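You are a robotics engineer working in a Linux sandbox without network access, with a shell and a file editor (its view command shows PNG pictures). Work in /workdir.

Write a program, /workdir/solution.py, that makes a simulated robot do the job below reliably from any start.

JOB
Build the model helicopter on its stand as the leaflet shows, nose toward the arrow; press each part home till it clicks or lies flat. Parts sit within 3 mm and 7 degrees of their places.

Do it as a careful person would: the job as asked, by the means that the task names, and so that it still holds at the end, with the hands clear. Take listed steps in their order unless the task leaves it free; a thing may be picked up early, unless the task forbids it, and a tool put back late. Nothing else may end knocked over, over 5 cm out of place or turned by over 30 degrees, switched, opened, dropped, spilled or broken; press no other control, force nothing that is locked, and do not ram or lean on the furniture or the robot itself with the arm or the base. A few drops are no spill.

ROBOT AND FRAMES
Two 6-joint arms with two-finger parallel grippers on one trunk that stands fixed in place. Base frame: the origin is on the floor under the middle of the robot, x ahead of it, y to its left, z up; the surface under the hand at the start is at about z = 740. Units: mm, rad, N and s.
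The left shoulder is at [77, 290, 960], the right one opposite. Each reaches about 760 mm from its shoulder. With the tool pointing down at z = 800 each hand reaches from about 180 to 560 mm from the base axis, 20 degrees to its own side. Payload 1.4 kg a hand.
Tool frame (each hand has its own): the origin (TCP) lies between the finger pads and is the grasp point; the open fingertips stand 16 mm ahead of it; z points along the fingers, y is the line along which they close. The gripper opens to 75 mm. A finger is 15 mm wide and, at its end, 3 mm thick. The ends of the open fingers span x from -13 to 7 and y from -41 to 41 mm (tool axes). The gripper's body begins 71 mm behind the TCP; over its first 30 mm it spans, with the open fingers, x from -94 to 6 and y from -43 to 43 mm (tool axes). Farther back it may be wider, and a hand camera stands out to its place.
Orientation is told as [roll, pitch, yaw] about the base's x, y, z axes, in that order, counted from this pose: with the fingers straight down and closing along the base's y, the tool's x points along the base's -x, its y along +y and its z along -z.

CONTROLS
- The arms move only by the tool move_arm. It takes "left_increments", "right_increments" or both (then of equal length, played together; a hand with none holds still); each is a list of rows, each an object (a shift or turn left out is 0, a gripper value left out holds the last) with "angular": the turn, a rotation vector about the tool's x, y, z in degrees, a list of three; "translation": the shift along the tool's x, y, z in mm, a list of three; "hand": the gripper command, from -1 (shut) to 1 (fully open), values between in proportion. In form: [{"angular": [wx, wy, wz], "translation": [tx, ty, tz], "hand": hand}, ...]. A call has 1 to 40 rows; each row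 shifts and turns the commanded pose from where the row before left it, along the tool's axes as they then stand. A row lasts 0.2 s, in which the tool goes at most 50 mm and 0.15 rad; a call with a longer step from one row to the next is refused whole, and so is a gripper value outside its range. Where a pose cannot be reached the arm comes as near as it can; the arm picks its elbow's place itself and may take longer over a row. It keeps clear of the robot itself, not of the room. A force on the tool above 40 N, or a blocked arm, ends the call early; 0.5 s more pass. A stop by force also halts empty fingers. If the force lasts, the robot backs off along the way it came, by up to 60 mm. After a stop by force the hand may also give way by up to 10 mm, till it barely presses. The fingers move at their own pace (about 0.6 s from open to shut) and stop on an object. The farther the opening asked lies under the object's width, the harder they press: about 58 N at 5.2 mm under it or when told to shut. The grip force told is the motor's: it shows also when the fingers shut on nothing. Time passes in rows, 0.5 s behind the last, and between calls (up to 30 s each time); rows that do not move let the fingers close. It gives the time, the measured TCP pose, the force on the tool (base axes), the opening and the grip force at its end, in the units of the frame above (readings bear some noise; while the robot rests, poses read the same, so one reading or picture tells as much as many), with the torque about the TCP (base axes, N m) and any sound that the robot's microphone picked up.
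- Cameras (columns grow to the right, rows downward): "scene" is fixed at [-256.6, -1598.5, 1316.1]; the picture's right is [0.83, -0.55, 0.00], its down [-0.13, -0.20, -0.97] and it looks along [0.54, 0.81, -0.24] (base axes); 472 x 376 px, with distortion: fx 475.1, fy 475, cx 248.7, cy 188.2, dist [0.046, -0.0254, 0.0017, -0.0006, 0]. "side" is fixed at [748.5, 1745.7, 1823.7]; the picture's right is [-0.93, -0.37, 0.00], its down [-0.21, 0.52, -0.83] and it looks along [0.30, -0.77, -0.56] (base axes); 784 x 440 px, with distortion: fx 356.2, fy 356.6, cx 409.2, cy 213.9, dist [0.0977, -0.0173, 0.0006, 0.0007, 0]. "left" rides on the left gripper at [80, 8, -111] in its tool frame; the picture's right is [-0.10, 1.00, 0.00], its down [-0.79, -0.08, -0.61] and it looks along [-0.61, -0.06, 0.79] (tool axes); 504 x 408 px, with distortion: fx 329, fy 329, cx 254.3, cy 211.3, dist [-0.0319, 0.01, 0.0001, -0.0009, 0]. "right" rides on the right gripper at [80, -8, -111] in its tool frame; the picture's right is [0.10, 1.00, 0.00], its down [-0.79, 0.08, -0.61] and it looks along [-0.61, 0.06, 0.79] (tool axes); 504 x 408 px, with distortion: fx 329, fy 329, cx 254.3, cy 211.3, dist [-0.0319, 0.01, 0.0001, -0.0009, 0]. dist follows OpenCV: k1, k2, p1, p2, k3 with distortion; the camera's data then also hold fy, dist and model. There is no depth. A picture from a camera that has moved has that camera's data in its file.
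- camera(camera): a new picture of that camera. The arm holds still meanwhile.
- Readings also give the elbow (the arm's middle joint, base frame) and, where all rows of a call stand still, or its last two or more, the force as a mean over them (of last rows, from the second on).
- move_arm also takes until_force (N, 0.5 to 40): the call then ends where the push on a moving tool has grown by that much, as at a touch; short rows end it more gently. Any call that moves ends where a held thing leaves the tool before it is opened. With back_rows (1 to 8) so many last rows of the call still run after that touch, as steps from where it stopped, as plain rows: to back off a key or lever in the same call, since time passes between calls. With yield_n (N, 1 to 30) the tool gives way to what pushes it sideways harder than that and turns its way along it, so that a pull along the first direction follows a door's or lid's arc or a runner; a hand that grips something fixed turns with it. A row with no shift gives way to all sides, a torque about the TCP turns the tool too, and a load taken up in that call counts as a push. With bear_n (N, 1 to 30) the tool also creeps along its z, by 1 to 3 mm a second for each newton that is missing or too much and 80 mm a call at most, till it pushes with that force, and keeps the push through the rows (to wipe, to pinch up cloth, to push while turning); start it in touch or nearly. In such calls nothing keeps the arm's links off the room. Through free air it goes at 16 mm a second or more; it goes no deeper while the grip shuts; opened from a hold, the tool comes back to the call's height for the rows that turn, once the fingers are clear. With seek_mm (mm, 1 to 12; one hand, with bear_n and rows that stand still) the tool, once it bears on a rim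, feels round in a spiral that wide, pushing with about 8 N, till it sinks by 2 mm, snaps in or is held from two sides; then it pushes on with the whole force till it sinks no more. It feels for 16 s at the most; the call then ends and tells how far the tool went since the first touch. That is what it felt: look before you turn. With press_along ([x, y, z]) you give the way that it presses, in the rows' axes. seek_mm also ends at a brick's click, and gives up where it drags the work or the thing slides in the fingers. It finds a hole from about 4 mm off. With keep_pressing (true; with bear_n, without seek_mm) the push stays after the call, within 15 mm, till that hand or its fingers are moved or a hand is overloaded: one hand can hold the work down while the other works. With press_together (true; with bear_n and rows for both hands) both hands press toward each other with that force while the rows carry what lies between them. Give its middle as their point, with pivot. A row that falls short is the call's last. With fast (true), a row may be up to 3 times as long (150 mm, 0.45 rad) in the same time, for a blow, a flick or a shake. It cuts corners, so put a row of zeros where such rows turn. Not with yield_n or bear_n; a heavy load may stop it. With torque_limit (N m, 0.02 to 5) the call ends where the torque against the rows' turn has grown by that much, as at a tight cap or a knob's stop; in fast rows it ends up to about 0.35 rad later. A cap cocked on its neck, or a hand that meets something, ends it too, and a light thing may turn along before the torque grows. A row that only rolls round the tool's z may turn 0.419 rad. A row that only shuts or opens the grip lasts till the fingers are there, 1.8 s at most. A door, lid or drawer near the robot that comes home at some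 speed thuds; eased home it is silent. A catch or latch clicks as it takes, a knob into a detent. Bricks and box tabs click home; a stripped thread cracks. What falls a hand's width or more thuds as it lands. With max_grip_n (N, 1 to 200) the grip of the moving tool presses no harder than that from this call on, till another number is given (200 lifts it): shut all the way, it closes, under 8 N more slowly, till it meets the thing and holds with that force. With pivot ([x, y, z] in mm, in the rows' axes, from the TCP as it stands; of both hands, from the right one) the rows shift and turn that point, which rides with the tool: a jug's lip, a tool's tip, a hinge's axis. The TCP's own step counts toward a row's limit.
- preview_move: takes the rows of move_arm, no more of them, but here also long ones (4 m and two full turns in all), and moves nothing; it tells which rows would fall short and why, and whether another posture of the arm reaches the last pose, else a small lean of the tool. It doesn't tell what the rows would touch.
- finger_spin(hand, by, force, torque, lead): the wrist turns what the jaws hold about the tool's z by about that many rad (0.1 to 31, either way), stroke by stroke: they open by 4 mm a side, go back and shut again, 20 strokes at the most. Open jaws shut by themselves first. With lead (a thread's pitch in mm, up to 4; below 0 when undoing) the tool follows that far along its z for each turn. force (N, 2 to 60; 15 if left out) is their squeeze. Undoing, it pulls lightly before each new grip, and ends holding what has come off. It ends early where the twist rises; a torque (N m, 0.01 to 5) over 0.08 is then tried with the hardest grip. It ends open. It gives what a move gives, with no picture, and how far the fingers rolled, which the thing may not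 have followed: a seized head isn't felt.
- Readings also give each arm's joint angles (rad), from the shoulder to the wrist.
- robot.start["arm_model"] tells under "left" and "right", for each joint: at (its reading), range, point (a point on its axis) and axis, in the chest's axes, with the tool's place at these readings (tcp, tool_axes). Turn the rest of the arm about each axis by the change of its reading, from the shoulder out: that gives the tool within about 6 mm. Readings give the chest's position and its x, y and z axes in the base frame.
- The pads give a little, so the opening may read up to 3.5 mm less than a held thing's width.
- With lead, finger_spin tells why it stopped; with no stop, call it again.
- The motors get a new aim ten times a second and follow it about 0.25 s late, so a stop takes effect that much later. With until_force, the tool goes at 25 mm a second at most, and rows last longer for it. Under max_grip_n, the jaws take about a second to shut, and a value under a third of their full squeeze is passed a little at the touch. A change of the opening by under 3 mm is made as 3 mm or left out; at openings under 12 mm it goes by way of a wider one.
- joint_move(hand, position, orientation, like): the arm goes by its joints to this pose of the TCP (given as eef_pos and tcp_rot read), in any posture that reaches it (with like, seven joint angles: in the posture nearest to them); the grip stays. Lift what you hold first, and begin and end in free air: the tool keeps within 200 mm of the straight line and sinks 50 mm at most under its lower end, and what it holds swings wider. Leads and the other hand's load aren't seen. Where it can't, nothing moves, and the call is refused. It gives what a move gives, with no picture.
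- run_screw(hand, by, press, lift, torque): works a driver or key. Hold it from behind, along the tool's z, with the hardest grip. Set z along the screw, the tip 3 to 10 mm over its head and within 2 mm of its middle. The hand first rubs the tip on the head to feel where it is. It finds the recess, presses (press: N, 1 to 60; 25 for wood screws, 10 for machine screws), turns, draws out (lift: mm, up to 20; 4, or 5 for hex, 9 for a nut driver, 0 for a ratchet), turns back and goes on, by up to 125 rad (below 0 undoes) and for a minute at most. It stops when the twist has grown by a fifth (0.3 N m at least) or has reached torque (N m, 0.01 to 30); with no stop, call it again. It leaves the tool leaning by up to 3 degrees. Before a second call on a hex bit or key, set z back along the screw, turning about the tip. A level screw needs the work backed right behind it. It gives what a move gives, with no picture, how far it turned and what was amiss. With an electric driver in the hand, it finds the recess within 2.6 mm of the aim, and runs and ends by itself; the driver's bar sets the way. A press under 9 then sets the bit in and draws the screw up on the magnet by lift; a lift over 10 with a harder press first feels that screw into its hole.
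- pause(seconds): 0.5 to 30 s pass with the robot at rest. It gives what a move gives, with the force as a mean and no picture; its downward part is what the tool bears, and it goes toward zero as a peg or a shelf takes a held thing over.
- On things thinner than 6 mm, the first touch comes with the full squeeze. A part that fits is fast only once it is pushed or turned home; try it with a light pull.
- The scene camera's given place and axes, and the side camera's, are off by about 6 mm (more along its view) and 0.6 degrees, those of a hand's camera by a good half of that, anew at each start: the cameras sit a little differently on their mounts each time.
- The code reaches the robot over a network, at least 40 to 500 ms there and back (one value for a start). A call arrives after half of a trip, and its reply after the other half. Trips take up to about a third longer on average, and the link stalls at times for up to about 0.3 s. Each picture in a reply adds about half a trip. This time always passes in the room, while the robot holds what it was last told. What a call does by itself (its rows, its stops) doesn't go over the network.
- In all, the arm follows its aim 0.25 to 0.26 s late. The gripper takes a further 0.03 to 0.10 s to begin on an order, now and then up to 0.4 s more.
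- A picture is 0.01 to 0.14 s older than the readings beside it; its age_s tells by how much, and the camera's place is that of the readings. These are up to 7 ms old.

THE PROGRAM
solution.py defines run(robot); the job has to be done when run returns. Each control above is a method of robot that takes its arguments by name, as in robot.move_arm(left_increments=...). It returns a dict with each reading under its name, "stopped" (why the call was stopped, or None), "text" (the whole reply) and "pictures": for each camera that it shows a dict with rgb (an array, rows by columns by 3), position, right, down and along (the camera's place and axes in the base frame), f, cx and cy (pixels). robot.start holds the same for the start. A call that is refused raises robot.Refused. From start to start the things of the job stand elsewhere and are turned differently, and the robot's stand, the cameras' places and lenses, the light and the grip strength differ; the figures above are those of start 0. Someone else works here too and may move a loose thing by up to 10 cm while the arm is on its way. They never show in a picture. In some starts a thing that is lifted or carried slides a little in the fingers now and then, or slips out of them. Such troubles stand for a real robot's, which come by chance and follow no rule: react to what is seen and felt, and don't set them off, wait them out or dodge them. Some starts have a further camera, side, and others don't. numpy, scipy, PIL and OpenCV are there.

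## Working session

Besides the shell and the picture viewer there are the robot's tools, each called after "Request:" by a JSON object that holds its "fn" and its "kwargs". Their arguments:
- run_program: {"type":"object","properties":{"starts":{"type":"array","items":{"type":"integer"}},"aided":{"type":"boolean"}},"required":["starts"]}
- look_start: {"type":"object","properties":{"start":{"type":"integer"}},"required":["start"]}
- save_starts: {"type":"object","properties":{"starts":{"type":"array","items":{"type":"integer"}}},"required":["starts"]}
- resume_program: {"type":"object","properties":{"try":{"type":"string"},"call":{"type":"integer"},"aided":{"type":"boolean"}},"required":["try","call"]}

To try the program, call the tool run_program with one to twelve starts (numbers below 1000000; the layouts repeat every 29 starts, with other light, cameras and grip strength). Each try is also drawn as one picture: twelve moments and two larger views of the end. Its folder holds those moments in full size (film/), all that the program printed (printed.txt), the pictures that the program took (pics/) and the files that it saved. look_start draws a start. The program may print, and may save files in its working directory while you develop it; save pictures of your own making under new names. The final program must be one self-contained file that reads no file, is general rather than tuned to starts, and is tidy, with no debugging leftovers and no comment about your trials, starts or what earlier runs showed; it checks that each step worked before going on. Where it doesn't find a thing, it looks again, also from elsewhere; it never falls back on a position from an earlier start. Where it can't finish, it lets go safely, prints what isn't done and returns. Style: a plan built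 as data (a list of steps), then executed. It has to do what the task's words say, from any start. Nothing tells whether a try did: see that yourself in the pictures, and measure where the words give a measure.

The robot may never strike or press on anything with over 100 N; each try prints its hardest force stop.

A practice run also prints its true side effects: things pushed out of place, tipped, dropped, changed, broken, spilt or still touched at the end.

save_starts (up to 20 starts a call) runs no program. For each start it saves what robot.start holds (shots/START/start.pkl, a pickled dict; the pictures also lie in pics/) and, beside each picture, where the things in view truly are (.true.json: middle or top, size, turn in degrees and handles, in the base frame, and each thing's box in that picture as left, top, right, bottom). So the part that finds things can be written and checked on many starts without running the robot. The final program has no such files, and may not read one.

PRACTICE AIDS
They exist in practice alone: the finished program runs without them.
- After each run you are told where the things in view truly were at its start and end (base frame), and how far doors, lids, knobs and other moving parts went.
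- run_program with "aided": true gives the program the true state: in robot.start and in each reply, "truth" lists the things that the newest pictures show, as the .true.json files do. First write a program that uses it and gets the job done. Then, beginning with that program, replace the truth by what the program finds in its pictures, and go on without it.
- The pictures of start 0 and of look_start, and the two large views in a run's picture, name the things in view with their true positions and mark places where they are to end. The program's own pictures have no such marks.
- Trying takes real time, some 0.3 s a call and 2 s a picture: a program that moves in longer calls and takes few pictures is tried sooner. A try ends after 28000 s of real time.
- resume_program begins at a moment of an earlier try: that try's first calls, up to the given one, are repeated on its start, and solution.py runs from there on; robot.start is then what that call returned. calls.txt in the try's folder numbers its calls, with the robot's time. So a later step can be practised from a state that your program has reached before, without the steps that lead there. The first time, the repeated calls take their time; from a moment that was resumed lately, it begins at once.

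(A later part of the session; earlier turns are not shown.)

```bash
cd /workdir && cat src/h_sight.py
```

```text
from g_planner import *
# ---------------------------------------------------------------- seeing the things

GOOD_FIT = 0.4


@cache
def hand_outline(opening):
    housing = box(-100, 8, -48 - opening / 2, 48 + opening / 2, -80, -44)
    return Shape(both_fingers(FINGER, opening) + [(housing, "dark")], 99)


def on_table(thing, turn, travel):
    """Covariance for a thing that may have turned and slid on the table."""
    return thing.freedom() @ np.diag([turn * DEG, travel, travel]) ** 2 @ thing.freedom().T


def better(narrow, wide, lead):
    """Of two fits, the one from the wider search only if it is clearly better."""
    return wide if wide.quality > narrow.quality + lead else narrow


def fit_turned(picture, kind, T, cov, screens, span):
    """The best fit; for a part that spins, of guesses that are turned by up to so many degrees."""
    if kind not in SPINNING:
        return Fit(picture, kind.shape, T, cov, screens)
    fits = {turn: Fit(picture, kind.shape, T @ pose(rz(turn * DEG)), cov + spread([0, 0, 2.5], 0), screens)
            for turn in range(-span, span + 1, 6)}
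    most = max(fit.seen for fit in fits.values()) + 1
    return fits[max(fits, key=lambda turn: fits[turn].quality * (fits[turn].seen / most) ** 0.3 - 0.03 * abs(turn) / span)]


class Held:
    """A step's part in a hand; grip is the tool's pose in the part's frame, doubt the covariance of the part's pose."""

    def __init__(self, step, pick, grip, doubt, width):
        self.step, self.kind, self.side, self.fits = step, step.kind, pick.side, pick.fits
        self.origin, self.planned = pick.part, pick.grip
        self.grip, self.taken, self.doubt, self.width = grip, grip, doubt, width
        self.tries, self.stand_checked = 0, False


class Sight:
    """Finds and measures the world's things in pictures."""

    def __init__(self, world):
        self.world, self.cal = world, world.cal

    def hand(self, picture):
        return hand_outline(round(picture.opening)), inv(self.cal.mount(picture.side))

    def screens(self, picture, shape, T, ignore):
        """What may stand between the camera and a shape at pose T: the hand, its load and other things."""
        view, middle = inv(self.cal.camera(picture)), move(T, shape.middle)
        found = [(*self.hand(picture), 0.7)]
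        others = [(thing.kind.shape, view @ thing.T) for thing in self.world.things if thing not in ignore]
        if picture.held and picture.held not in ignore:
            others.append((picture.held.kind.shape, found[0][1] @ inv(picture.held.grip)))
        for other, place in others:
            there = move(place, other.middle)
            if norm(unit(there) - unit(middle)) < other.radius / norm(there) + shape.radius / norm(middle) + 0.05:
                found.append((other, place, 0.0))
        return found

    def hidden(self, picture):
        """The pixels that the hand and the known things take up."""
        T, view = inv(self.cal.mount(picture.side)), inv(self.cal.camera(picture))
        load = [(picture.held.kind.shape, T @ inv(picture.held.grip))] if picture.held else []
        mask = picture.covered([(fingers(round(picture.opening)), T)] + load, 3)
        mask |= picture.covered([(thing.kind.shape, view @ thing.T) for thing in self.world.things], 3)
        mask[int(picture.project(move(T, [5, 0, -46]))[1]):] = True
        return mask

    def learn_mount(self, picture):
        """Places the camera on its hand by the outline of the empty fingers."""
        T, cov = self.cal.expect(picture, None)
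        housing = Shape(hand_outline(round(picture.opening)).pieces[-1:], 99)
        fit = Fit(picture, fingers(round(picture.opening, 1)), T, cov, [(housing, T, 0)], outline_only=True)
        if fit.quality > 0.5:
            self.cal.add(picture, None, fit)
            self.cal.solve()

    def fit(self, picture, thing, doubt):
        T, cov = self.cal.expect(picture, thing)
        return Fit(picture, thing.kind.shape, T, cov + doubt, self.screens(picture, thing.kind.shape, T, [thing]))

    def measure(self, picture, thing):
        """Refines a resting thing's place and the calibration; gives the fit if the thing is where it was thought."""
        fit = self.fit(picture, thing, 0 if thing.column else on_table(thing, 3, 2))
        record("measure", picture, thing.kind, fit)  # DEV
        if fit.quality > GOOD_FIT and fit.seen > 12:
            self.cal.add(picture, thing, fit)
            self.cal.solve()
            return fit

    def locate(self, picture, thing):
        """Where this picture shows a resting thing, for the hand that took it; None if it is not near its place."""
        wide = self.fit(picture, thing, spread(1, 2) + on_table(thing, 4, 3))
        fit = self.measure(picture, thing)
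        if wide.quality > max(0.5, fit.quality + 0.15 if fit else 0) and wide.seen > 12:
            log("wide", fit and fit.quality, wide.quality)  # DEV
            record("wide", picture, thing.kind, wide)  # DEV
            fit = wide
        return fit and self.cal.camera(picture) @ fit.T

    def measure_grip(self, picture, step, part, pick):
        """How a part that still rests in its place sits between the shut fingers, or None if it does not."""
        if abs(picture.opening - pick.width + 1) > 3.5 + 25 * abs(pick.skew):
            return None
        mount, resting, shape = self.cal.mount(pick.side), Landmark(pick.part), part.kind.shape
        T, cov = self.cal.expect(picture, resting)
        in_jaws = carry(pick.grip, spread([1.5, 4, 1.5], [2.5, 0.4, 2.5])) + on_table(resting, 20 * abs(pick.skew), 0)
        cov += on_table(resting, 1.5 + 200 * abs(pick.skew), 1.5) + spread(40 * abs(pick.tool[2, 1]) / pick.width, 0.3)
        T, cov = fuse(inv(pick.grip @ mount), in_jaws, T, cov)
        screens = self.screens(picture, shape, T, [part])
        fits = Fit(picture, shape, T, cov, screens), fit_turned(picture, part.kind, T, cov + on_table(resting, 3, 2.5), screens, 18)
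        fit = better(*fits, 0.1)
        record("grip", picture, part.kind, fit)  # DEV
        log("grip", untwist(inv(pick.grip) @ inv(mount @ fit.T)) / ([DEG] * 3 + [1] * 3), "q", fit.quality, int(fit.seen), [round(f.quality, 2) for f in fits])  # DEV
        return Held(step, pick, inv(mount @ fit.T), fit.cov, picture.opening)

    def follow_grip(self, picture, held):
        """Brings a held part's place in the hand up to date; weak signs of a slide count only after a failed try."""
        shape, mount = held.kind.shape, self.cal.mount(held.side)
        T = inv(held.taken @ mount)
        screens = self.screens(picture, shape, T, [held])
        creep = spread([0.3, 0.7, 0.3], [0.3, 0.1, 0.3])
        slip = spread([1.5, 6, 3] if shape.radius > 25 else 2, [3, 0.3, 3])
        firm = Fit(picture, shape, T, held.doubt + carry(held.grip, creep) + spread([0, 0, held.kind in SPINNING], 0), screens)
        slid = fit_turned(picture, held.kind, T, held.doubt + carry(held.grip, slip), screens, 12)
        log("   held q", firm.quality, slid.quality, int(firm.seen), untwist(inv(held.taken) @ inv(mount @ slid.T)) / ([DEG] * 3 + [1] * 3))  # DEV
        record("before", picture, None, held.kind.name, held.taken, held.doubt, held.grip, mount, screens and None)  # DEV
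        if slid.quality > 1.4 * firm.quality + 0.03:
            firm, held.taken, held.doubt = slid, inv(mount @ slid.T), slid.cov
            log("slid")  # DEV
        fit = better(firm, slid, 0.04) if held.tries == 1 else firm
        record("held", picture, held.kind, fit)  # DEV
        held.grip = inv(mount @ fit.T)

    def fit_model(self, picture):
        """The fit of the stand with what is on it; follows the stand if it has slid a little."""
        stand, shape = self.world.stand, model_after(self.world.done()).shape
        T, cov = self.cal.expect(picture, stand)
        screens = self.screens(picture, shape, T, [part for part in self.world.model() if part.kind not in SPINNING])
        fit = Fit(picture, shape, T, cov + on_table(stand, 1.5, 2.5), screens)
        record("model", picture, model_after(self.world.done()), fit)  # DEV
        log("   model", untwist(inv(T) @ fit.T) / ([DEG] * 3 + [1] * 3), "q", fit.quality, int(fit.seen))  # DEV
        slide = stand.freedom().T @ untwist(inv(T) @ fit.T)
        if fit.quality > GOOD_FIT and (abs(slide[0]) > 1.5 * DEG or norm(slide[1:]) > 3):
            log("stand moved")  # DEV
            self.world.set_stand(Thing(STAND, stand.T @ twist(stand.freedom() @ slide)))
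            self.cal.add(picture, self.world.stand, fit)
            self.cal.solve()
        return fit

    def fit_part(self, picture, model, part, play, span=6, height=0):
        """The fit of one part of the model, starting from that of the whole."""
        place = lifted(inv(self.world.stand.T) @ part.T, height)
        T, cov = model.T @ place, carry(inv(place), model.cov) + play
        fit = fit_turned(picture, part.kind, T, cov, self.screens(picture, part.kind.shape, T, [part]), span)
        record("locate", picture, part.kind, fit)  # DEV
        log("   locate", part.kind.name, untwist(inv(T) @ fit.T) / ([DEG] * 3 + [1] * 3), "q", fit.quality, int(fit.seen))  # DEV
        return fit

    def seat(self, picture, model, step):
        """Where this picture shows a step's seat, for the hand that took it."""
        host = next(part for part in self.world.model() if part.kind is step.host)
        return self.cal.camera(picture) @ self.fit_part(picture, model, host, spread([0.4, 0.4, 1], [0.7, 0.7, 0.5])).T @ step.seat

    def misplacement(self, picture, part):
        """How far the picture shows a fitted part off its place, as a twist; None if it does not show it there."""
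        model = self.fit_model(picture)
        for heights, span, tilt in (([0], 6, 2), (np.arange(0, part.step.entry + 4, 7), 90, 4)):
            fit = max((self.fit_part(picture, model, part, spread([tilt, tilt, 3], [2, 2, 3]), span, height) for height in heights),
                      key=lambda fit: fit.quality * (fit.seen > 12))
            offset = part.kind.offset(model.T @ part.place, fit.T)
            log("RESULT", part.kind.name, offset / ([DEG] * 3 + [1] * 3), "q %.2f %.2f" % (model.quality, fit.quality))  # DEV
            if fit.quality > 0.55 and fit.seen > 12 and norm(offset[3:5]) < 5:
                return offset

    def judge(self, kind, T, finders):
        """A guess refined in the pictures that show it best, and how well all pictures bear it out."""
        thing, qualities = Thing(kind, T), []
        views = sorted(((finder.shown(kind.shape, T) / norm(finder.camera[:3, 3] - T[:3, 3]), i)
                        for i, finder in enumerate(finders)), reverse=True)
        finders = [finders[i] for share, i in views if share > 0.55 * views[0][0]]
        for finder, doubt in zip(finders, (on_table(thing, 400 / kind.shape.radius, 3), on_table(thing, 2, 1))):
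            fit = self.fit(finder.picture, thing, doubt)
            seen = untwist(inv(thing.T) @ finder.camera @ fit.T)
            thing.T = thing.T @ twist(thing.freedom() @ thing.freedom().T @ seen)
            qualities.append(fit.quality)
        if not finders:
            return 0.0, thing, []
        colour = np.mean([finder.agreement(kind.shape, thing.T) for finder in finders])
        record("judge", finders[0].picture, kind, thing.T[:3, 3], colour, qualities)  # DEV
        refuted = sum(other.kind is kind and kind.alike(other.T, thing.T) for other in self.world.illusions)
        return colour * np.mean(qualities) * (1 - 0.1 / len(finders)) * 0.7 ** refuted, thing, [finder.picture for finder in finders]

    def find(self, kinds, pictures, near=None, within=np.inf, tumbled=False, least=0.25):
        """Looks for one more thing of one of these kinds, and adds it to the world if it is there."""
        finders = [Finder(picture, self.cal.camera(picture), self.hidden(picture)) for picture in pictures]
        searches = [(kind, kind.rests, 1.0) for kind in kinds]
        searches += [(kind, kind.any_rests[len(kind.rests):], 0.85) for kind in kinds if tumbled]
        judged = []
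        for kind, rests, odds in searches:
            guesses = [guess for finder in finders for guess in finder.find(kind.shape, rests, near, within)]
            guesses.sort(key=lambda guess: -guess[0])
            distinct = []
            for score, T in guesses:
                if score > max(0.3, guesses[0][0] - 0.3) and not any(kind.alike(T, other) for other in distinct):
                    distinct.append(T)
            judged += [(odds * score, *rest) for score, *rest in (self.judge(kind, T, finders) for T in distinct[:7])]
        score, thing, views = max(judged, key=lambda j: j[0], default=(0, None, None))
        log("find", thing and thing.kind.name, " ".join("%.2f" % j[0] for j in judged), thing and thing.T[:3, 3])  # DEV
        if score < least:
            return None
        for picture in views[:2]:
            self.measure(picture, thing)
        if thing.kind is BLOCK_WITH_SHAFT:
            self.world.things.append(Thing(BLOCK, thing.T))
            thing = Thing(SHAFT, thing.T @ IN_BLOCK, sunk=24)
        self.world.things.append(thing)
        return thing

    def find_model(self, pictures):
        """Looks for the stand with all that is on it; tells whether it is there."""
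        world, things = self.world, self.world.things
        world.things = [thing for thing in things if thing not in world.model()]
        found = self.find([model_after(world.done())], pictures)
        world.things = things
        if found:
            world.set_stand(found)
        return bool(found)

    def map_ground(self, pictures, smallest):
        """Marks patches of ground over some size that no picture shows as bare table or as one of the known things."""
        bare = GRID[..., 0] < 230
        cells = np.dstack([GRID, np.full(GRID.shape[:2], TABLE)])
        for picture in pictures:
            view = inv(self.cal.camera(picture))
            known = picture.covered([(thing.kind.shape, view @ thing.T) for thing in self.world.things], 4)
            free = np.maximum(picture.colour_maps()[0], known) * (known | ~self.hidden(picture))
            seen = move(view, cells)
            uv = picture.project(seen)
            bare |= (sample(cv2.medianBlur(free.astype(np.float32), 5), uv) > 0.4) & picture.inside(uv) & (seen[..., 2] > 0)
        for size, operation in ((5, cv2.MORPH_OPEN), (round(smallest / CELL), cv2.MORPH_CLOSE)):
            bare = cv2.morphologyEx(bare.astype(np.uint8), operation, np.ones((size, size), np.uint8)) > 0
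        self.world.room = CELL * (ndimage.distance_transform_edt(bare) - ndimage.distance_transform_edt(~bare))
```

```bash
cd /workdir && cat src/i_hand.py
```

```text
from h_sight import *
# ---------------------------------------------------------------- moving a hand

PARKED = np.array([-0.7, -0.3, 2.0, 1.3, np.pi / 2, 0])
GRIP_FORCE, TOUCH = 40, 2.1
STIFFNESS = np.array([75, 75, 70, 10, 10, 8]) * 1000.0  # N mm / rad, joint by joint


class Trouble(Exception):
    """A move did not go as planned."""


class Dropped(Exception):
    """The part has left the fingers."""


class Hand:
    def __init__(self, robot, side, world):
        self.robot, self.side, self.world, self.cal = robot, side, world, world.cal
        self.held, self.parked, self.bias = None, False, np.zeros(6)
        self.table = table_colour([robot.start["pictures"][side]["rgb"]])
        self.note(robot.start)
        self.aim = self.q

    def note(self, reply):
        side = self.side
        R = Rotation.from_euler("xyz", reply[side + "_tcp_rot"]).as_matrix() @ FINGERS_DOWN
        self.q = backward(side, pose(R, reply[side + "_eef_pos"]))[0] + self.bias
        self.opening = max(0.0, reply[side + "_gripper_width"])
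        self.force = np.array(reply.get(side + "_mean force", reply[side + "_contact_force"]))
        self.stopped, self.short = reply.get("stopped"), "out of reach" in reply["text"]
        heard = "".join(line for line in reply["text"].splitlines() if line.startswith("heard"))
        self.world.clicks += heard.count("snap") - heard.count("pop")
        CLOCK[0] = reply["time"]  # DEV
        for line in reply["text"].split("\n"):  # DEV
            if line and not line.startswith(("left_", "right_", "left joints", "right joints", "time", "chest", "head", "stops so far")): log("   >", line.replace("out of reach, approached as far as the arm can", "OOR")[:200].split("; the commanded")[0])  # DEV

    @property
    def T(self):
        return self.cal.tool(self.side, self.q)

    def play(self, rows, **options):
        for first in range(0, len(rows), 40):
            try:
                self.note(self.robot.move_arm(**{self.side + "_increments": rows[first:first + 40]}, **options))
            except self.robot.Refused as refusal:
                raise Trouble("a move was refused: %s" % refusal)
            if self.held and "left the tool" in (self.stopped or ""):
                raise Dropped("the part has left the fingers")
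            if self.stopped or self.short:
                return

    def follow(self, postures, pace=45.0, start=None, wait=2, **options):
        """Goes in straight lines through the poses of these joint readings, by so many mm a row."""
        rows, last = [], forward(self.side, self.q if start is None else start)
        for goal in (forward(self.side, q) for q in postures):
            way, start = untwist(inv(last) @ goal), last
            count = int(max(norm(way[3:]) / pace, norm(way[:3]) / (0.0031 * pace))) + 1
            for i in range(count):
                step = untwist(inv(last) @ start @ twist(way * (i + 1) / count))
                rows.append({"angular": (step[:3] / DEG).tolist(), "translation": step[3:].tolist()})
                last = last @ twist(step)
        self.parked = False
        self.play(rows + [{}] * wait, **options)
        self.aim = self.q if self.stopped or self.short else postures[-1]

    def posture(self, T):
        return np.clip(self.cal.reading(self.side, T)[0], JOINT_LOW, JOINT_HIGH)

    def line(self, T, pace=12.0, **options):
        self.follow([self.posture(T)], pace, **options)

    def miss(self, T):
        return (T - self.T)[:3, 3]

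    def home_in(self, T, across, upright):
        """Corrects for the joints' give until the tool is this near to a pose."""
        for _ in range(5):
            miss = self.miss(T)
            near = norm(miss[:2]) < across and abs(miss[2]) < upright and norm(untwist(inv(self.T) @ T)[:3]) < 0.8 * DEG
            if near or self.force[2] > 5:
                break
            self.line(lifted(T, -0.4 * miss[2]))

    def reach(self, T):
        """Brings the empty hand down from over a tool pose, in steps; tells whether nothing was in its way."""
        self.home_in(backed(T, HOVER), 1.5, 6)
        for height in (20, 11, 3):
            if self.force[2] < 5:
                self.line(backed(T, height), 5)
        self.home_in(T, 1.2, 1.2)
        log("down", self.miss(T), self.stopped, self.force)  # DEV
        if self.force[2] > 5:
            self.line(backed(self.T, self.force[2] - 2))
        return norm(self.miss(T)) < 4.5

    def bodies(self, q, opening):
        T = self.cal.tool(self.side, q)
        return [(gripper(round(opening)), T)] + ([(self.held.kind.shape, T @ inv(self.held.grip))] if self.held else [])

    def outline(self, q, opening):
        bodies = self.bodies(q, opening)
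        return np.vstack([move(T, shape.vertices) for shape, T in bodies] + [wrist_corners(self.side, bodies[0][1])])

    def gap(self, q, opening):
        return min(self.world.gap(shape, T, 22) for shape, T in self.bodies(q, opening))

    def raised(self, q, height, inward):
        """A posture like q with everything above a height, drawn toward the shoulder by a share of the rise."""
        T, rise = forward(self.side, q), max(0, height - self.outline(q, self.opening)[:, 2].min())
        back = unit((shoulder(self.side) - T[:3, 3]) * (1, 1, 0))
        q = backward(self.side, shift(*(rise * (UP + inward * back))) @ T)[0] if rise else q
        return within_limits(q)

    def route(self, goal, opening):
        """Postures from here to a goal by way of two others: the lowest way that keeps clear of everything."""
        world, dice = self.world, np.random.default_rng(0)
        ends = [(forward(self.side, q)[:3, 3], self.gap(q, opening), self.outline(q, opening)[:, 2].min())
                for q in (self.q, goal)]
        crowding = max(world.crowding(self.outline(q, opening)) for q in (self.q, goal))

        def postures(corners):
            corners = [self.q, *corners, goal]
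            return np.vstack([np.linspace(a, b, int(np.abs((b - a) * (1.6, 1.6, 1.3, 1, 1, 1)).max() / 0.075) + 2)[1:]
                              for a, b in zip(corners, corners[1:])])

        def cheaper(best, corners, cost):
            for q in postures(corners):
                if cost >= best[0]:
                    return best
                points, place = self.outline(q, opening), forward(self.side, q)[:3, 3]
                wanted = min([22] + [there + 0.15 * norm(place - end) - 1.5 for end, there, _ in ends])
                floor = min([world.safe_height - 12] + [low + 0.4 * norm((place - end)[:2]) - 4 for end, _, low in ends])
                cost += (max(0, wanted - self.gap(q, opening)) / 3) ** 2 + (max(0, floor - points[:, 2].min()) / 10) ** 2
                cost += 0.2 * max(0, world.crowding(points) - crowding)
            return (cost, corners) if cost < best[0] else best

        best = np.inf, []
        for height, inward in product(np.arange(world.safe_height, TABLE + 260, 35), (0.1, 0.6, 1.3)):
            if best[0] > 0.1 + (height - world.safe_height) / 400:
                corners = np.array([self.raised(q, height, inward) for q in (self.q, goal)])
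                best = cheaper(best, corners, (height - world.safe_height) / 400)
        first = best[0]  # DEV
        for _ in range(150):
            if best[0] > 1.2:
                change = dice.normal(size=(2, 6)) * (0.15, 0.15, 0.15, 0.25, 0.25, 0.5) * dice.random((2, 1))
                best = cheaper(best, within_limits(best[1] + change), 0.5)
        if first > 1.2: log("route cost", first, best[0])  # DEV
        return list(postures(best[1]))

    def travel(self, T, opening=None):
        """Goes through free air to a tool pose; the empty fingers take an opening."""
        goal, opening = self.posture(T), self.opening if self.held or opening is None else opening
        if opening < self.opening - 3:
            self.open(opening)
        for near in (12, 25, 25):
            direct = norm(self.miss(T)) < near and np.abs(goal - self.q).max() < near / 80
            self.follow([goal] if direct else self.route(goal, self.opening), 20 if direct else 45)
            there = not self.stopped and (direct or norm(self.miss(T)) < 5)
            if there or self.stopped:
                break
        if not there:
            self.world.blocked.append((self.side, T))
            raise Trouble("the %s hand cannot get to where it is needed" % self.side)
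        if opening > self.opening + 3:
            self.open(opening)

    def beside(self, T):
        """A tool pose a little above and beside another, from which the camera sees another background."""
        q = self.posture(T)
        q = self.raised(q, self.outline(q, self.opening)[:, 2].min() + 30, 0.4)
        aside = max((q + (turn, 0, 0, 0, 0, 0) for turn in (-0.05, 0.05)), key=lambda q: self.gap(q, self.opening))
        return self.cal.tool(self.side, aside)

    def widest(self, T):
        """The widest opening, for the best view, that leaves room round the fingers at a tool pose."""
        return next((opening for opening in (75, 55, 40) if self.world.gap(gripper(opening), T, 7) >= 7
                     and hull_points(T, opening)[:, 2].min() > TABLE + 7), None)

    def retreat(self):
        """Draws the open hand off a part and opens it wide for a look."""
        self.line(backed(self.T, HOVER))
        if (self.widest(self.T) or 0) > self.opening + 3:
            self.open(self.widest(self.T))

    def park(self):
        if not self.parked:
            self.travel(self.cal.tool(self.side, PARKED))
            self.parked = True

    def open(self, width, wait=0):
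        self.play([{"hand": float(np.clip(width / 37.5 - 1, -1, 1))}] + [{}] * wait)

    def shut(self):
        self.play([{"hand": -1.0}], max_grip_n=GRIP_FORCE)

    def release(self, margin):
        """Lets go of the held part; one that can roll first comes to rest between the fingers."""
        width, rolls, self.held = self.held.width, self.held.kind.folds == ROUND and abs((self.T @ inv(self.held.grip))[2, 2]) < 0.7, None
        if rolls:
            self.open(width + 5, wait=10)
        self.open(width + margin)

    def picture(self):
        """A picture from the hand at rest; the hand's readings are brought into line with the camera's."""
        for _ in range(4):
            data = self.robot.camera(camera=self.side)["pictures"][self.side]
            picture = Picture(data, self.side, self.opening, self.table, self.held)
            if norm((forward(self.side, picture.q) - forward(self.side, self.q - self.bias))[:3, 3]) < 1.8:
                break
            log("moving")  # DEV
            self.note(self.robot.pause(seconds=0.5))
        self.bias, self.aim, self.q = self.bias + picture.q - self.q, self.aim + picture.q - self.q, picture.q
        picture.number = len(SHOTS); SHOTS.append(dict(truth=self.robot.truth, data=dict(data), side=self.side, opening=self.opening, table=self.table, time=CLOCK[0]))  # DEV
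        return picture

    def give(self, force):
        """How far the soft joints must be aimed beyond their readings for the held part's foot to push with a force."""
        T, points, axes = chain(self.side, self.q)
        return np.cross(axes, move(T, inv(self.held.grip)[:3, 3]) - points) @ force / STIFFNESS

    def lower(self, tool, floor, steer=True):
        """Goes down toward a tool pose in short steps, till the load bears or the hand is this high over the pose."""
        for _ in range(30):
            if self.force[2] > TOUCH or -self.miss(tool)[2] < floor:
                break
            if steer and self.force[2] < 1:
                self.aim = self.q
            level = min(self.cal.tool(self.side, q)[2, 3] for q in (self.q, self.aim)) - 2.8
            self.follow([self.posture(lifted(tool, level - tool[2, 3]))], 3, self.aim)

    def lean(self, T, force, pace=4.0):
        """Aims at a tool pose and, beyond it, at a push with a force."""
        self.follow([self.posture(T) + self.give(force)], pace, self.aim)

    def bear(self, force):
        """Brings the downward push up to a force, and eases any push to the side."""
        self.follow([self.aim + self.give((self.force - force * UP) * (0.4, 0.4, 1))], 5.0, self.aim, 3)

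    def relax(self):
        """Brings the arm's aim back to where the tool is, so that it no longer pushes."""
        for _ in range(3):
            self.follow([self.q], 8.0, self.aim)
            if self.force[2] < 2.5:
                break
SHOTS = []  # DEV
```

```bash
cd /workdir && cat src/k_job.py src/z_dev.py
```

```text
from j_fitting import *
# ---------------------------------------------------------------- looking round

# Tool poses from which the left hand overlooks its half of the table: x, y, z, heading and lean; the right one mirrors them.
OVERLOOKS = [(240, 130, 980, 0, 0), (390, 110, 970, 0, 0), (490, 110, 950, -10, 12), (435, 375, 950, 10, 18),
             (390, 430, 970, 0, 0), (240, 440, 980, 0, 0)]
PATCHES = [(330, 100), (510, 100), (690, 100), (690, 340), (510, 380), (330, 380)]
SEARCH_ORDER = [[FRAME], [GEAR], [CANOPY], [UPPER_ROTOR], [LOWER_ROTOR], [BLOCK, BLOCK_WITH_SHAFT], [SHAFT], [TAIL],
                [BATTERY], [FLYBAR], [MOTOR], [MOTOR], [RECEIVER], [SWASHPLATE], [SPACER]]


def most_unlike(postures, first, count):
    """So many postures that differ as much as they can, beginning at a share of the list."""
    chosen = postures[int(first * len(postures)):][:1]
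    while len(chosen) < min(count, len(postures)):
        chosen.append(max(postures, key=lambda q: norm(np.array(chosen) - q).min()))
    return chosen


class Scout:
    """Moves the hands' cameras about to find things."""

    def __init__(self, robot):
        self.world, self.dice = World(), np.random.default_rng(0)
        self.cal, self.sight = self.world.cal, Sight(self.world)
        self.hands = {side: Hand(robot, side, self.world) for side in SIDE}

    def use(self, side):
        """One hand at work, with the other out of its way."""
        for hand in self.hands.values():
            if hand.side != side:
                hand.park()
        return self.hands[side]

    def sides(self):
        """The two sides, first that of the hand which is at work."""
        return sorted(SIDE, key=lambda side: self.hands[side].parked)

    def visit(self, hand, postures, openings=repeat(75)):
        """Pictures from those of these postures that the hand can get to."""
        for q, opening in zip(postures, openings):
            if hand.gap(q, opening) > 12:
                try:
                    self.use(hand.side).travel(self.cal.tool(hand.side, q), opening)
                except Trouble:
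                    log("cannot visit")  # DEV
                    continue
                yield hand.picture()

    def overlook(self, hand, places):
        s = SIDE[hand.side]
        tools = [pose(rz(s * heading * DEG) @ ry(-lean * DEG) @ FINGERS_DOWN, (x, s * y, z)) for x, y, z, heading, lean in places]
        return list(self.visit(hand, map(hand.posture, tools)))

    def viewpoints(self, hand, point, distances):
        """Postures from which the hand's camera has a point in plain view, the steepest views first."""
        mount, toward = self.cal.mount(hand.side), point - shoulder(hand.side)
        sight = mount[:3, :3] @ (0, -0.25, 0.97)
        tools = []
        for lean, heading, distance in product((-10, -25, 5, -40, 20, 35, 50), np.arange(-100, 101, 20), distances):
            R = rz(np.arctan2(toward[1], toward[0]) + heading * DEG) @ ry(-lean * DEG) @ FINGERS_DOWN
            tools.append(pose(R, point - R @ (mount[:3, 3] + distance * sight)))
        tools = np.array(tools)
        points = hull_points(tools, 75.0)
        good = points[..., 2].min(1) > self.world.safe_height - 5
        good &= self.world.crowding(points) + self.world.strain(hand.side, tools) < 1.2
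        return [q for q in self.cal.reading(hand.side, tools[good])[0] if hand.gap(q, 75) > 20]

    def circle(self, hand, point, distances=(200, 260)):
        """Two pictures of a point from different sides."""
        postures = self.viewpoints(hand, point, distances)
        return self.visit(hand, most_unlike(postures[:len(postures) // 2 + 2], self.dice.random(), 2))

    def views(self, hand, point):
        """A picture from where the hand is, then others of a point, as far as they are asked for."""
        yield hand.picture()
        yield from self.circle(hand, point)

    def calibrate(self, hand):
        """Looks at the stand from many sides, and at the fingers at several openings."""
        postures = self.viewpoints(hand, self.world.stand.T[:3, 3], (260, 320))
        if len(postures) < 15:
            postures += self.viewpoints(hand, self.world.stand.T[:3, 3], (370, 420))
        for picture in self.visit(hand, sorted(most_unlike(postures, 0.3, 6), key=lambda q: q[5]), (75, 50, 26, 12, 50, 75)):
            self.sight.learn_mount(picture)
            self.sight.measure(picture, self.world.stand)

    def survey(self):
        """Finds the stand, learns the arms' errors on it, and finds the parts."""
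        pictures = []
        for hand in self.hands.values():
            own = self.overlook(hand, OVERLOOKS[::-1])
            hand.table = table_colour([picture.rgb for picture in own])
            for picture in own:
                picture.table = hand.table
            self.sight.learn_mount(own[0])
            if not self.world.stand:
                self.sight.find_model(own)
            pictures += own
        if not self.world.stand and not self.look_round(self.sight.find_model):
            raise Trouble("the stand is nowhere to be seen")
        self.sight.map_ground(pictures, 115)
        for side in self.sides():
            self.calibrate(self.hands[side])
        for kinds in SEARCH_ORDER:
            if kinds != [SHAFT] or not self.world.loose(SHAFT):
                self.sight.find(kinds, pictures)
        self.sight.map_ground(pictures, 35)
        self.world.safe_height = TABLE + 65

    def look_round(self, finds):
        """Looks over the whole table, then at each patch of it, till a search of the pictures succeeds."""
        pictures = []
        for side in self.sides():
            pictures += self.overlook(self.hands[side], OVERLOOKS)
            if finds(pictures):
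                return True
        return any(finds(list(self.circle(self.hands[side], np.array([x, SIDE[side] * y, TABLE]), (260, 320))))
                   for side, (x, y) in product(self.sides(), PATCHES))

    def look_near(self, hand, kind, point):
        """Looks for a part near a point, from ever more sides; gives it if it is found."""
        pictures = []
        for picture in self.views(hand, np.r_[point[:2], TABLE]):
            pictures.append(picture)
            found = self.sight.find([kind], pictures, point, 130, tumbled=True, least=0.55 - 0.1 * len(pictures))
            if found:
                return found

    def confirm(self, hand, part):
        """Where the hand sees a loose part, or None if that is not near its place; then it is looked for nearby."""
        picture, before = hand.picture(), part.T
        seen = self.sight.locate(picture, part)
        if seen is not None and part.kind.alike(before, seen):
            return part.kind.nearest(seen, before)
        log("not there")  # DEV
        self.world.things.remove(part)
        found = self.sight.find([part.kind], [picture], before[:3, 3], 130, tumbled=True)
        if found and part.kind.alike(before, found.T):
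            self.world.things[-1] = part
            return part.kind.nearest(found.T, before)
        self.world.illusions.append(part)
        if not found:
            self.look_near(hand, part.kind, before[:3, 3])


# ---------------------------------------------------------------- the job

class Builder(Scout):
    """Carries out the steps of the plan."""

    def __init__(self, robot):
        super().__init__(robot)
        self.early_moves_left, self.refits_left = dict.fromkeys(PLAN, 4), dict.fromkeys(PLAN, 2)
        self.sought_in_vain, self.unchecked = set(), []

    def holder(self):
        return next((hand for hand in self.hands.values() if hand.held), None)

    def approach(self, side, part, tool):
        """Goes over a tool pose at a part and looks; gives how the part's place is to be corrected, or None."""
        hand, before, above = self.use(side), part.T, backed(tool, HOVER)
        hand.travel(above, hand.widest(above) or 25)
        seen = self.confirm(hand, part)
        return None if seen is None else seen @ inv(before)

    def push(self, part, push):
        hand, correction = self.hands[push.side], self.approach(push.side, part, push.tool)
        if correction is not None:
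            hand.open(0)
            if hand.reach(correction @ push.tool):
                hand.line(correction @ push.end, 8 if part.kind in SPINNING else 4, until_force=12)
            log("pushed", hand.miss(correction @ push.end), hand.stopped)  # DEV
            hand.retreat()
            self.world.things.remove(part)
            self.look_near(hand, part.kind, push.after[:3, 3])

    def take(self, step, part, pick):
        hand, correction = self.hands[pick.side], self.approach(pick.side, part, pick.tool)
        if correction is None:
            return
        pick.tool, pick.part = correction @ pick.tool, correction @ pick.part
        hand.open(pick.opening)
        if hand.reach(pick.tool):
            hand.shut()
            log("shut", hand.miss(pick.tool), "width", hand.opening, pick.width, hand.force)  # DEV
            hand.held = self.sight.measure_grip(hand.picture(), step, part, pick)
        if hand.held:
            self.world.things.remove(part)
            hand.line(lifted(hand.T, max(HOVER, part.sunk + 18)))
        else:
            log("missed", hand.miss(pick.tool), hand.opening, hand.force)  # DEV
            self.world.mishaps.append((part.kind, pick.grip))
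            self.world.illusions.append(part)
            hand.open(pick.opening)
            hand.retreat()
            self.confirm(hand, part)

    def carry(self, hand, T):
        """Brings the held part to a tool pose; gives a picture from there if the part still sits about as it did."""
        held, before, pictures = hand.held, hand.held.grip, []
        for goal in (hand.beside(T), T):
            self.use(hand.side).travel(goal)
            if hand.opening < held.width - 4.5:
                raise Dropped("the fingers are empty")
            pictures.append(hand.picture())
        self.sight.follow_grip(pictures[1].shared_with(pictures[0]), held)
        change = held.kind.offset(inv(before), inv(held.grip))
        return pictures[1] if norm(change[:3]) < 6 * DEG and norm(change[3:]) < 5 else None

    def leave(self, pick):
        """Puts the held part down on the table."""
        hand = self.hands[pick.side]
        if self.carry(hand, lifted(pick.tool, 20)):
            self.set_down(hand, pick.part)

    def set_down(self, hand, T):
        held, part, tool = hand.held, Thing(hand.held.kind, T), T @ hand.held.grip
        hand.line(lifted(tool, 9))
        hand.lower(tool, -9)
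        hand.relax()
        log("set down", hand.miss(tool), hand.stopped, hand.force)  # DEV
        hand.release(TAKE_MARGIN)
        self.world.things.append(part)
        hand.retreat()
        if self.confirm(hand, part) is None:
            self.world.mishaps.append((held.kind, held.planned))

    def put_back(self):
        """Puts the held part down where it was taken from."""
        hand = self.holder()
        held = hand.held
        self.world.mishaps.append((held.kind, held.planned))
        self.use(hand.side).travel(lifted(held.origin @ held.grip, HOVER + 10))
        self.set_down(hand, held.origin)

    def seat(self, step, pick):
        """Makes one try at putting the held part into its seat; after three, it has to be taken anew."""
        hand, world = self.hands[pick.side], self.world
        held, picture = hand.held, self.carry(hand, lifted(pick.tool, step.entry + 12))
        if not picture:
            return
        model = self.sight.fit_model(picture)
        if model.quality < GOOD_FIT and not held.stand_checked:
            log("stand?")  # DEV
            held.stand_checked = True
            self.look_round(self.sight.find_model)
            return
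        seat = step.kind.nearest(self.sight.seat(picture, model, step), pick.part)
        if norm((seat - pick.part)[:3, 3]) > 10 and norm((seat - world.seat(step))[:3, 3]) < 8:
            return
        fitting = Fitting(hand, step, seat)
        try:
            if not fitting.complete(reach=2.5 + 1.5 * held.tries):
                fitting.withdraw()
                held.tries += 1
                self.unchecked = [part for part in world.fitted if part.kind is step.covers and fitting.pressed]
                if held.tries == 3 or self.unchecked:
                    world.mishaps.append((step.kind, held.planned))
                    held.fits = False
                return
        except Dropped:
            log("DROPPED at the seat")  # DEV
        hand.release(LEAVE_MARGIN)
        hand.retreat()
        part = world.build(step)
        if not (step.clicks and world.clicks > fitting.clicks):
            self.inspect(hand, part)
        else: self.sight.misplacement(hand.picture(), part)  # DEV

    def inspect(self, hand, part):
        """Looks at a fitted part that has not clicked; one that is missing or sits badly counts as loose again."""
        world, step = self.world, part.step
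        offsets = (self.sight.misplacement(picture, part) for picture in self.views(hand, move(part.T, part.kind.shape.middle)))
        offset = next((offset for offset in offsets if offset is not None), None)
        if offset is None:
            log("missing")  # DEV
            world.unbuild(part)
        elif (step.clicks or offset[5] > 3.5 or norm(offset[:3]) > 5.5 * DEG) and self.refits_left[step]:
            log("refit")  # DEV
            self.refits_left[step] -= 1
            world.unbuild(part)
            world.things.append(Thing(step.kind, part.T @ twist(offset), sunk=max(1, step.entry - offset[5])))

    def take_stock(self):
        """Checks fitted parts that may have been disturbed, and looks for parts that are lost."""
        world = self.world
        while self.unchecked:
            self.inspect(self.hands[self.sides()[0]], self.unchecked.pop())
        for kind in world.missing():
            needed_now = kind is world.todo()[0].kind and not world.loose(kind)
            if needed_now or kind not in self.sought_in_vain:
                log("search", kind.name)  # DEV
                if not self.look_round(lambda pictures: self.sight.find([kind], pictures, tumbled=True)):
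                    self.sought_in_vain.add(kind)
                    if needed_now:
                        raise Trouble("the %s is nowhere to be seen" % kind.name)

    def early_moves(self):
        """The later steps' parts that the growing model would shut in, each with the cost and the moves that fetch it in time."""
        world, todo = self.world, self.world.todo()
        for i, step in enumerate(todo[1:], 1):
            if not self.early_moves_left[step] or any(other.kind is step.kind for other in todo[i + 1:]):
                continue
            for part in world.loose(step.kind):
                if part.later is None:
                    part.later = Planner(world.after(todo[:i], part), step, part).solve()[0]
                if part.later > 15:
                    cost, moves = Planner(world, step, part).solve()
                    if cost < part.later - 1.5 and (cost < 17 or i == 1
                                                    or cost < Planner(world.after(todo[:1], part), step, part).solve()[0] - 0.3):
                        yield cost, moves, step, part

    def next_moves(self):
        """What to do next: a step, its loose part if none is held, and the moves that bring that to its seat."""
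        if self.holder():
            held = self.holder().held
            return held.step, None, Planner(self.world, held.step, held=held).solve()[1]
        self.take_stock()
        step, ways = self.world.todo()[0], list(self.early_moves())
        ways = ways or [(*Planner(self.world, step, part).solve(), step, part) for part in self.world.loose(step.kind)]
        _, moves, chosen, part = min(ways, key=lambda way: way[0])
        self.early_moves_left[chosen] -= chosen is not step
        return chosen, part, moves

    def act(self, step, part, moves):
        """Makes the first of the moves."""
        log("==", step.kind.name, describe(moves))  # DEV
        if not moves and not part:
            self.put_back()
        elif not moves:
            self.world.things.remove(part)
            self.world.illusions.append(part)
            raise Trouble("no way was found to bring the %s to its place" % step.kind.name)
        elif isinstance(moves[0], Push):
            self.push(part, moves[0])
        elif part:
            self.take(step, part, moves[0])
        elif moves[0].station.seat:
            self.seat(step, moves[0])
        else:
            self.leave(moves[0])

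    def do(self, step):
        """Works till the step's part is home."""
        troubles = 0
        for _ in range(40):
            if step in self.world.done():
                return
            checkpoint(self)  # DEV
            try:
                self.act(*self.next_moves())
            except Dropped:
                log("DROPPED")  # DEV
                hand = self.holder()
                held, hand.held = hand.held, None
                self.look_near(hand, held.kind, (hand.T @ inv(held.grip))[:3, 3])
            except Trouble as trouble:
                log("TROUBLE", trouble)  # DEV
                troubles += 1
                if troubles > 4:
                    raise
        raise Trouble("the %s would not go into its place" % step.kind.name)

    def stand_clear(self):
        """Puts down what is still held and parks both hands."""
        for action in [self.put_back] * bool(self.holder()) + [self.hands[side].park for side in self.sides()]:
            try:
                action()
            except (Trouble, Dropped) as trouble:
                print("While standing clear:", trouble)

    def undone(self):
        """What is still to be done, in words."""
        loose = self.world.clicks < sum(step.clicks for step in self.world.done())
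        return ["fit the " + step.kind.name for step in self.world.todo()] + ["press home a part that has not clicked"] * loose


def describe(moves):  # DEV
    lean = lambda T: '%+d' % (np.degrees(np.arccos(min(1, -T[2, 2]))) * (-1 if T[2, 0] > 0 else 1)) + ('/t%d' % np.degrees(np.arcsin(T[2, 1])) if abs(T[2, 1]) > .05 else '')  # DEV
    return ' '.join('PUSH:' + a.side[0] + lean(a.tool) + '@%d' % norm((a.end - a.tool)[:3, 3]) if isinstance(a, Push) else a.side[0] + lean(a.tool) + ('s%d' % (a.skew / DEG) if a.skew else '') + 'w%d' % a.width for a in moves)  # DEV


def run(robot):
    robot, Builder = Counter(robot), begin  # DEV
    builder = Builder(robot)
    try:
        builder.survey()
        for step in PLAN:
            if PLAN.index(step) >= STEPS: break  # DEV
            builder.do(step)
    except Trouble as trouble:
        print("Stopped:", trouble)
    except Exception:  # DEV
        import traceback; traceback.print_exc(file=__import__("sys").stdout)  # DEV
    builder.stand_clear()
    print("Not done: " + "; ".join(builder.undone()) if builder.undone() else "The helicopter is built.")
    finish()  # DEV
from k_job import *  # DEV
STEPS, RESUME, CHECKS, CALLS = 14, None, [], [0]  # DEV
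import io, base64, zlib  # DEV
class Counter:  # DEV
    def __init__(self, robot): self.r, self.start, self.Refused = robot, robot.start, robot.Refused  # DEV
    def __getattr__(self, name):  # DEV
        def call(**a):  # DEV
            CALLS[0] += 1  # DEV
            reply = getattr(self.r, name)(**a); self.truth = reply.get("truth")  # DEV
            return reply  # DEV
        return call  # DEV
def checkpoint(builder):  # DEV
    names = {id(k): n for n, k in globals().items() if isinstance(k, Kind) or n in ("Builder", "World", "Calibration", "Thing", "Landmark", "Sight", "Hand", "Held", "Fitted")}; names.update({id(s): i for i, s in enumerate(PLAN)})  # DEV
    class P(pickle.Pickler):  # DEV
        def persistent_id(self, o): return "robot" if isinstance(o, Counter) else names.get(id(o))  # DEV
    builder.__dict__.pop("survey", None); f = io.BytesIO(); P(f).dump((builder, CALLS[0], CLOCK[0]))  # DEV
    CHECKS.append((CALLS[0], len(builder.world.fitted), bool(builder.holder()), zlib.compress(f.getvalue()))); log("CHECK", CALLS[0])  # DEV
def restore(blob, robot):  # DEV
    class U(pickle.Unpickler):  # DEV
        def persistent_load(self, n): return robot if n == "robot" else PLAN[n] if isinstance(n, int) else globals()[n]  # DEV
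    return U(io.BytesIO(zlib.decompress(blob))).load()  # DEV
def begin(robot):  # DEV
    OUT[0] = open("log.txt", "w")  # DEV
    if not RESUME: return Builder(robot)  # DEV
    builder, CALLS[0], CLOCK[0] = restore(base64.b64decode(RESUME), robot); builder.survey = lambda: None  # DEV
    return upgrade(builder)  # DEV
def upgrade(b):  # DEV
    for k, v in dict(dice=np.random.default_rng(0), sought_in_vain=set(), unchecked=[]).items(): b.__dict__.setdefault(k, v)  # DEV
    b.world.__dict__.setdefault("blocked", [])  # DEV
    for p, s in zip(b.world.fitted, PLAN): p.__dict__.setdefault("step", s)  # DEV
    return b  # DEV
def finish():  # DEV
    for i in range(0, len(SHOTS), 50): pickle.dump([s["data"].pop("rgb") for s in SHOTS[i:i + 50]], open("rgb%03d.pkl" % i, "wb"))  # DEV
    pickle.dump((SHOTS, EVENTS, CHECKS), open("log.pkl", "wb")); print("cpu %.0f, time %.0f, calls %d, pictures %d" % (time.process_time(), CLOCK[0], CALLS[0], len(SHOTS)))  # DEV
```

```bash
cd /workdir && python dev/sm.py 030_start12 | cut -c1-330
```

```text
##### 030_start12
169/62 flybar PUSH:l+29/t29@41 l+40w15 l+40w15 l-19w15 l-19w15: {pushed [-5.5 0.2 -0.4] None} {find flybar 0.39 0.53 0.38 0.23 0.23 0.26 0.19 0.14 [609.8 38.5 747.7]}
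230/75 landing gear l+0w29 l+0w29: q0.7
274/86 landing gear l+0w29: |3 SNAP P18 h1.1 R[0 -0.1 0.1 -0.4 0.1 1.2] q 0.68 0.76
315/107 upper rotor PUSH:l+54/t53@114 r+45w20 r+45w20 l-10w17 l-10w17: {pushed [-3.3 -1.8 3] None} {find upper rotor 0.03 0.08 0.02 0.06 0.01 0.04 0.02 0.06 0.06 [618.2 -39.6 740]} {search upper rotor} {find upper rotor 0.13 0.09 0.05 0.04 0.02 0.05 0.05 0.09 0.06 0.06 0.04 0.05 0.01 0.05 [79} {find upper rotor 0.65 0.65 0.38 0.
437/121 upper rotor r+45w20 r+45w20 l-10w17 l-10w17: {> stopped in row 1 (right hand): the held thing left the tool} {missed [-2.9 -1.4 -5.6] 0.0 [0.6 0.3 0.4]} {wide None 0.74}
484/162 upper rotor r+45w20 r+45w20 l-10w17 l-10w17: {wide None 0.79} down [15.7 12.1 -5.1] None [-2.1 -0.5 6.3] {missed [17.1 12.5 -3.3] 32.5 [-1.8 -0.2 9.2]} {not there} {find None None} {find upper rotor 0.04 0.03 0.09 0.10 0.05 0.09 0.14 0.14 0.16 0.07 0.06 0.04 0.05 [690.2 -} {find upper rotor 0.31 0.22 0.13 0.13 0.14 0.31 
532/178 upper rotor l+40w17 l+40w17 l-10w17 l-10w17: {wide None 0.67} q0.48
592/193 upper rotor l+39w16 l-10w17 l-10w17:
626/210 frame l-14w13 l-14w13: q0.66
674/223 frame l-14w12: |1 s1 SNAP P18 h-0.8 R[-0.3 -0.1 -0.2 -0.2 -0.2 0.5] q 0.66 0.66
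712/242 motor r-40w18 r+50w18 l+0w18 l+0w18: q0.67
766/259 motor r+49w18 l+0w18 l+0w18:
792/272 motor l+0w18 l+0w18: q0.52
842/285 motor l+0w17: |1 s2 SNAP P13 h-0.0 R[1 -1.2 0 0.1 0.2 0.8] q 0.63 0.59
880/305 motor r+0w18 r+0w18 l+45w18 l-45w18: q0.82
925/318 motor r+0w17 l+45w18 l-45w18: {> stopped in row 12 (right hand): the held thing left the tool} {DROPPED} {find motor 0.50 0.34 0.09 0.11 0.09 [475.1 -89.3 749.1]}
929/320 motor r+45w18 r-45w18 l+0w18 l+0w18: q0.72
966/332 motor r-44w17 l+0w18 l+0w18:
1008/356 motor l+0w18 l+0w18: q0.55
1052/368 motor l+0w17: |10 L3 s2 SNAP P13 h0.1 R[1.3 -1.2 0 0.3 0.6 2.8] q 0.60 0.55
1105/391 receiver r+0w21 r+0w21 l+14w21 l+14w21: q0.86
1149/403 receiver r+0w21 l+14w21 l+14w21:
1181/419 receiver l+14w21 l+14w21: q0.69
1235/435 receiver l+15w21: |5 L14
1298/462 receiver l+15w21: |7 L6 s2 SNAP P13 h0.7 R[-0.1 0.1 0.5 -0.4 -0.4 0.5] q 0.64 0.73
1349/487 battery l+45w23 l+45w23 l+0w23 l+0w23: q0.69
1387/499 battery l+45w23 l+0w23 l+0w23:
1425/516 battery l-4w23 l-4w23: q0.88
1466/529 battery l-4w23: |1 P8 h0.5 R[-0.7 0.3 0.4 -2.2 0 3.2] q 0.62 0.77
1509/548 main shaft l-15w13 l-14w13 l+50w5 l-54w5: down [-0.8 0.7 -31.8] None [0.8 -1.2 5.2] {missed [-0.2 0.2 -32.2] 24.5 [1.8 -1.9 3.9]} {not there} {find main shaft 0.26 0.08 0.05 0.19 0.06 0.04 0.05 0.04 [364.1 124.4 770.3]}
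1543/557 main shaft l-15w5 l-14w5 l+50w5 l-54w5: {not there} {find main shaft 0.28 0.12 0.06 0.19 0.06 0.06 0.07 0.05 [362.7 122.7 770.3]} q0.43
1578/569 main shaft l-15w4 l+50w5 l-54w5:
1612/585 main shaft l+50w5 l-54w5: q0.59
1654/597 main shaft l-55w4: |25 L1 s2 SNAP P18 h2.0 R[0.1 -0.5 0 0.1 -0.3 0.1] q 0.66 0.60
1716/625 canopy l+0w46 l+0w46: q0.48
1748/638 canopy l+0w46: |11 s7 L1 s3 SNAP P18 h1.1 R[0.1 -1.2 -0.4 1.5 0.3 1.1] q 0.58 0.59
1800/665 tail boom r-14w15 r-14w15 l+19w15 l+19w15: {not there} {find tail boom 0.02 0.09 0.04 0.32 0.10 0.05 0.12 0.03 [498.6 -54.7 768.4]}
1826/668 tail boom r+27/t-11w5 r+39/t34w5 l+44/t44w5 l-45/t-45w5 l+19w15 l+19w15: q0.64
1869/680 tail boom r+38/t34w4 l+44/t44w5 l-45/t-45w5 l+19w15 l+19w15:
1897/695 tail boom l+44/t44w5 l-45/t-45w5 l+19w15 l+19w15: q0.72
1947/710 tail boom l-44/t-44w4 l+19w15 l+19w15:
1984/728 tail boom l+19w15 l+19w15: q0.66
2016/739 tail boom l+20w15: |8 L7 s1 SNAP P18 h-0.1 R[-0.4 0 0.1 -0.6 -0.5 0.7] q 0.57 0.75
2083/769 swashplate l+14w24 l+14w24: q0.81
2118/781 swashplate l+14w23: |62 s1 P8 h1.7 R[-0.2 0.1 0 -0.1 0.6 -0.2] q 0.65 0.89
2193/823 lower rotor PUSH:l+29/t-29@91 l+40w17 l+40w17 l+14w17 l+14w17: {pushed [-3.3 -2.2 1.8] None} {find lower rotor 0.16 0.11 0.10 0.02 0.15 0.09 0.04 0.06 0.02 0.02 [556.3 341.3 740]} {find lower rotor 0.38 0.55 0.15 0.53 0.22 0.14 0.18 0.12 0.10 0.15 0.15 0.13 0.08 [654.5 2}
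2254/842 lower rotor l+29w17 l+29w17: q0.74
2286/854 lower rotor l+29w16 l+14w17 l+14w17:
2317/869 lower rotor l+14w17 l+14w17: q0.78
2344/880 lower rotor l+15w16: |48 s2 P8 h1.6 R[-0.8 0.2 0 -1.3 -0.1 1.4] q 0.59 0.76
2400/909 spacer l+14w14 l+14w14: q0.54
2430/919 spacer l+14w13: |34 s1 P8 h1.1 R[1 1.2 0 0.1 0.1 0.1] q 0.65 0.68
2486/949 upper rotor l-10w17 l-10w17: q0.66
2519/961 upper rotor l-9w16: THUD {> stopped in row 8 (left hand): the held thing left the tool} {DROPPED} {find upper rotor 0.15 0.17 0.12 0.39 0.09 0.14 0.24 0.25 0.18 0.09 0.08 0.04 0.07 [346.7 9} {find upper rotor 0.53 0.24 0.17 0.12 0.14 0.11 0.14 0.22 0.20 0.14 0.11 0.11 0.11 0.10 [34}
2530/966 upper rotor l-10w17 l-10w17: q0.68
2556/976 upper rotor l-10w16: |18 s2 P8 h2.2 R[-1.3 1.7 0.7 -1.3 -0.8 2.9] q 0.64 0.75
2601/999 flybar: {TROUBLE no way was found to bring the flybar to its place} {search flybar} {find flybar 0.06 0.06 0.06 0.04 0.05 0.10 0.11 0.09 0.03 0.09 0.10 0.05 0.06 0.06 [732.5 3} {find flybar 0.10 0.10 0.10 0.06 0.06 0.11 0.07 0.29 0.08 0.23 0.04 0.10 0.11 0.10 [588.6 2}
2679/999 flybar: {TROUBLE no way was found to bring the flybar to its place} {search flybar} {find flybar 0.09 0.10 0.08 0.06 0.06 0.11 0.07 0.20 0.24 0.09 0.05 0.10 0.11 0.08 [577.1 4} {find flybar 0.09 0.10 0.09 0.06 0.11 0.08 0.06 0.20 0.24 0.09 0.05 0.10 0.11 0.08 [577.1 4} {find flybar 0.02 0.03 0.03 0.02 0.02 0.06 0.08 0.0
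2844/1024 flybar: {TROUBLE no way was found to bring the flybar to its place} {search flybar} {route cost 26.51 0.5} {find flybar 0.06 0.08 0.10 0.04 0.05 0.04 0.04 0.09 0.04 0.09 0.07 0.05 0.06 0.06 [725.7 3} {find flybar 0.07 0.08 0.06 0.08 0.08 0.09 0.06 0.20 0.11 0.17 0.09 0.04 0.08 0.08 [589 27.} {find flybar 0.02 0.08 0.04
3038/1059 flybar r+50w15 r+50w15 l-19w15 l-19w15: {not there} {find flybar 0.06 0.07 0.07 0.13 0.06 0.07 0.05 0.10 0.03 0.06 0.11 0.18 0.09 0.02 [554 -80} {find flybar 0.07 0.06 0.04 0.14 0.07 0.09 0.07 0.08 0.08 0.11 0.13 0.05 0.12 0.07 [458.1 -} {search flybar} {find flybar 0.08 0.12 0.09 0.14 0.06 0.07 0.06 0.18 0.19 0.08 0.1
3215/1111 flybar: {TROUBLE no way was found to bring the flybar to its place} {search flybar} {find flybar 0.05 0.05 0.06 0.11 0.03 0.06 0.05 0.12 0.09 0.04 0.06 0.05 0.06 0.06 [691.9 -} {find flybar 0.09 0.05 0.08 0.11 0.05 0.06 0.12 0.20 0.18 0.08 0.12 0.11 0.08 0.09 [588.4 2} {find flybar 0.00 0.07 0.08 0.04 0.05 0.03 0.03 0.
```

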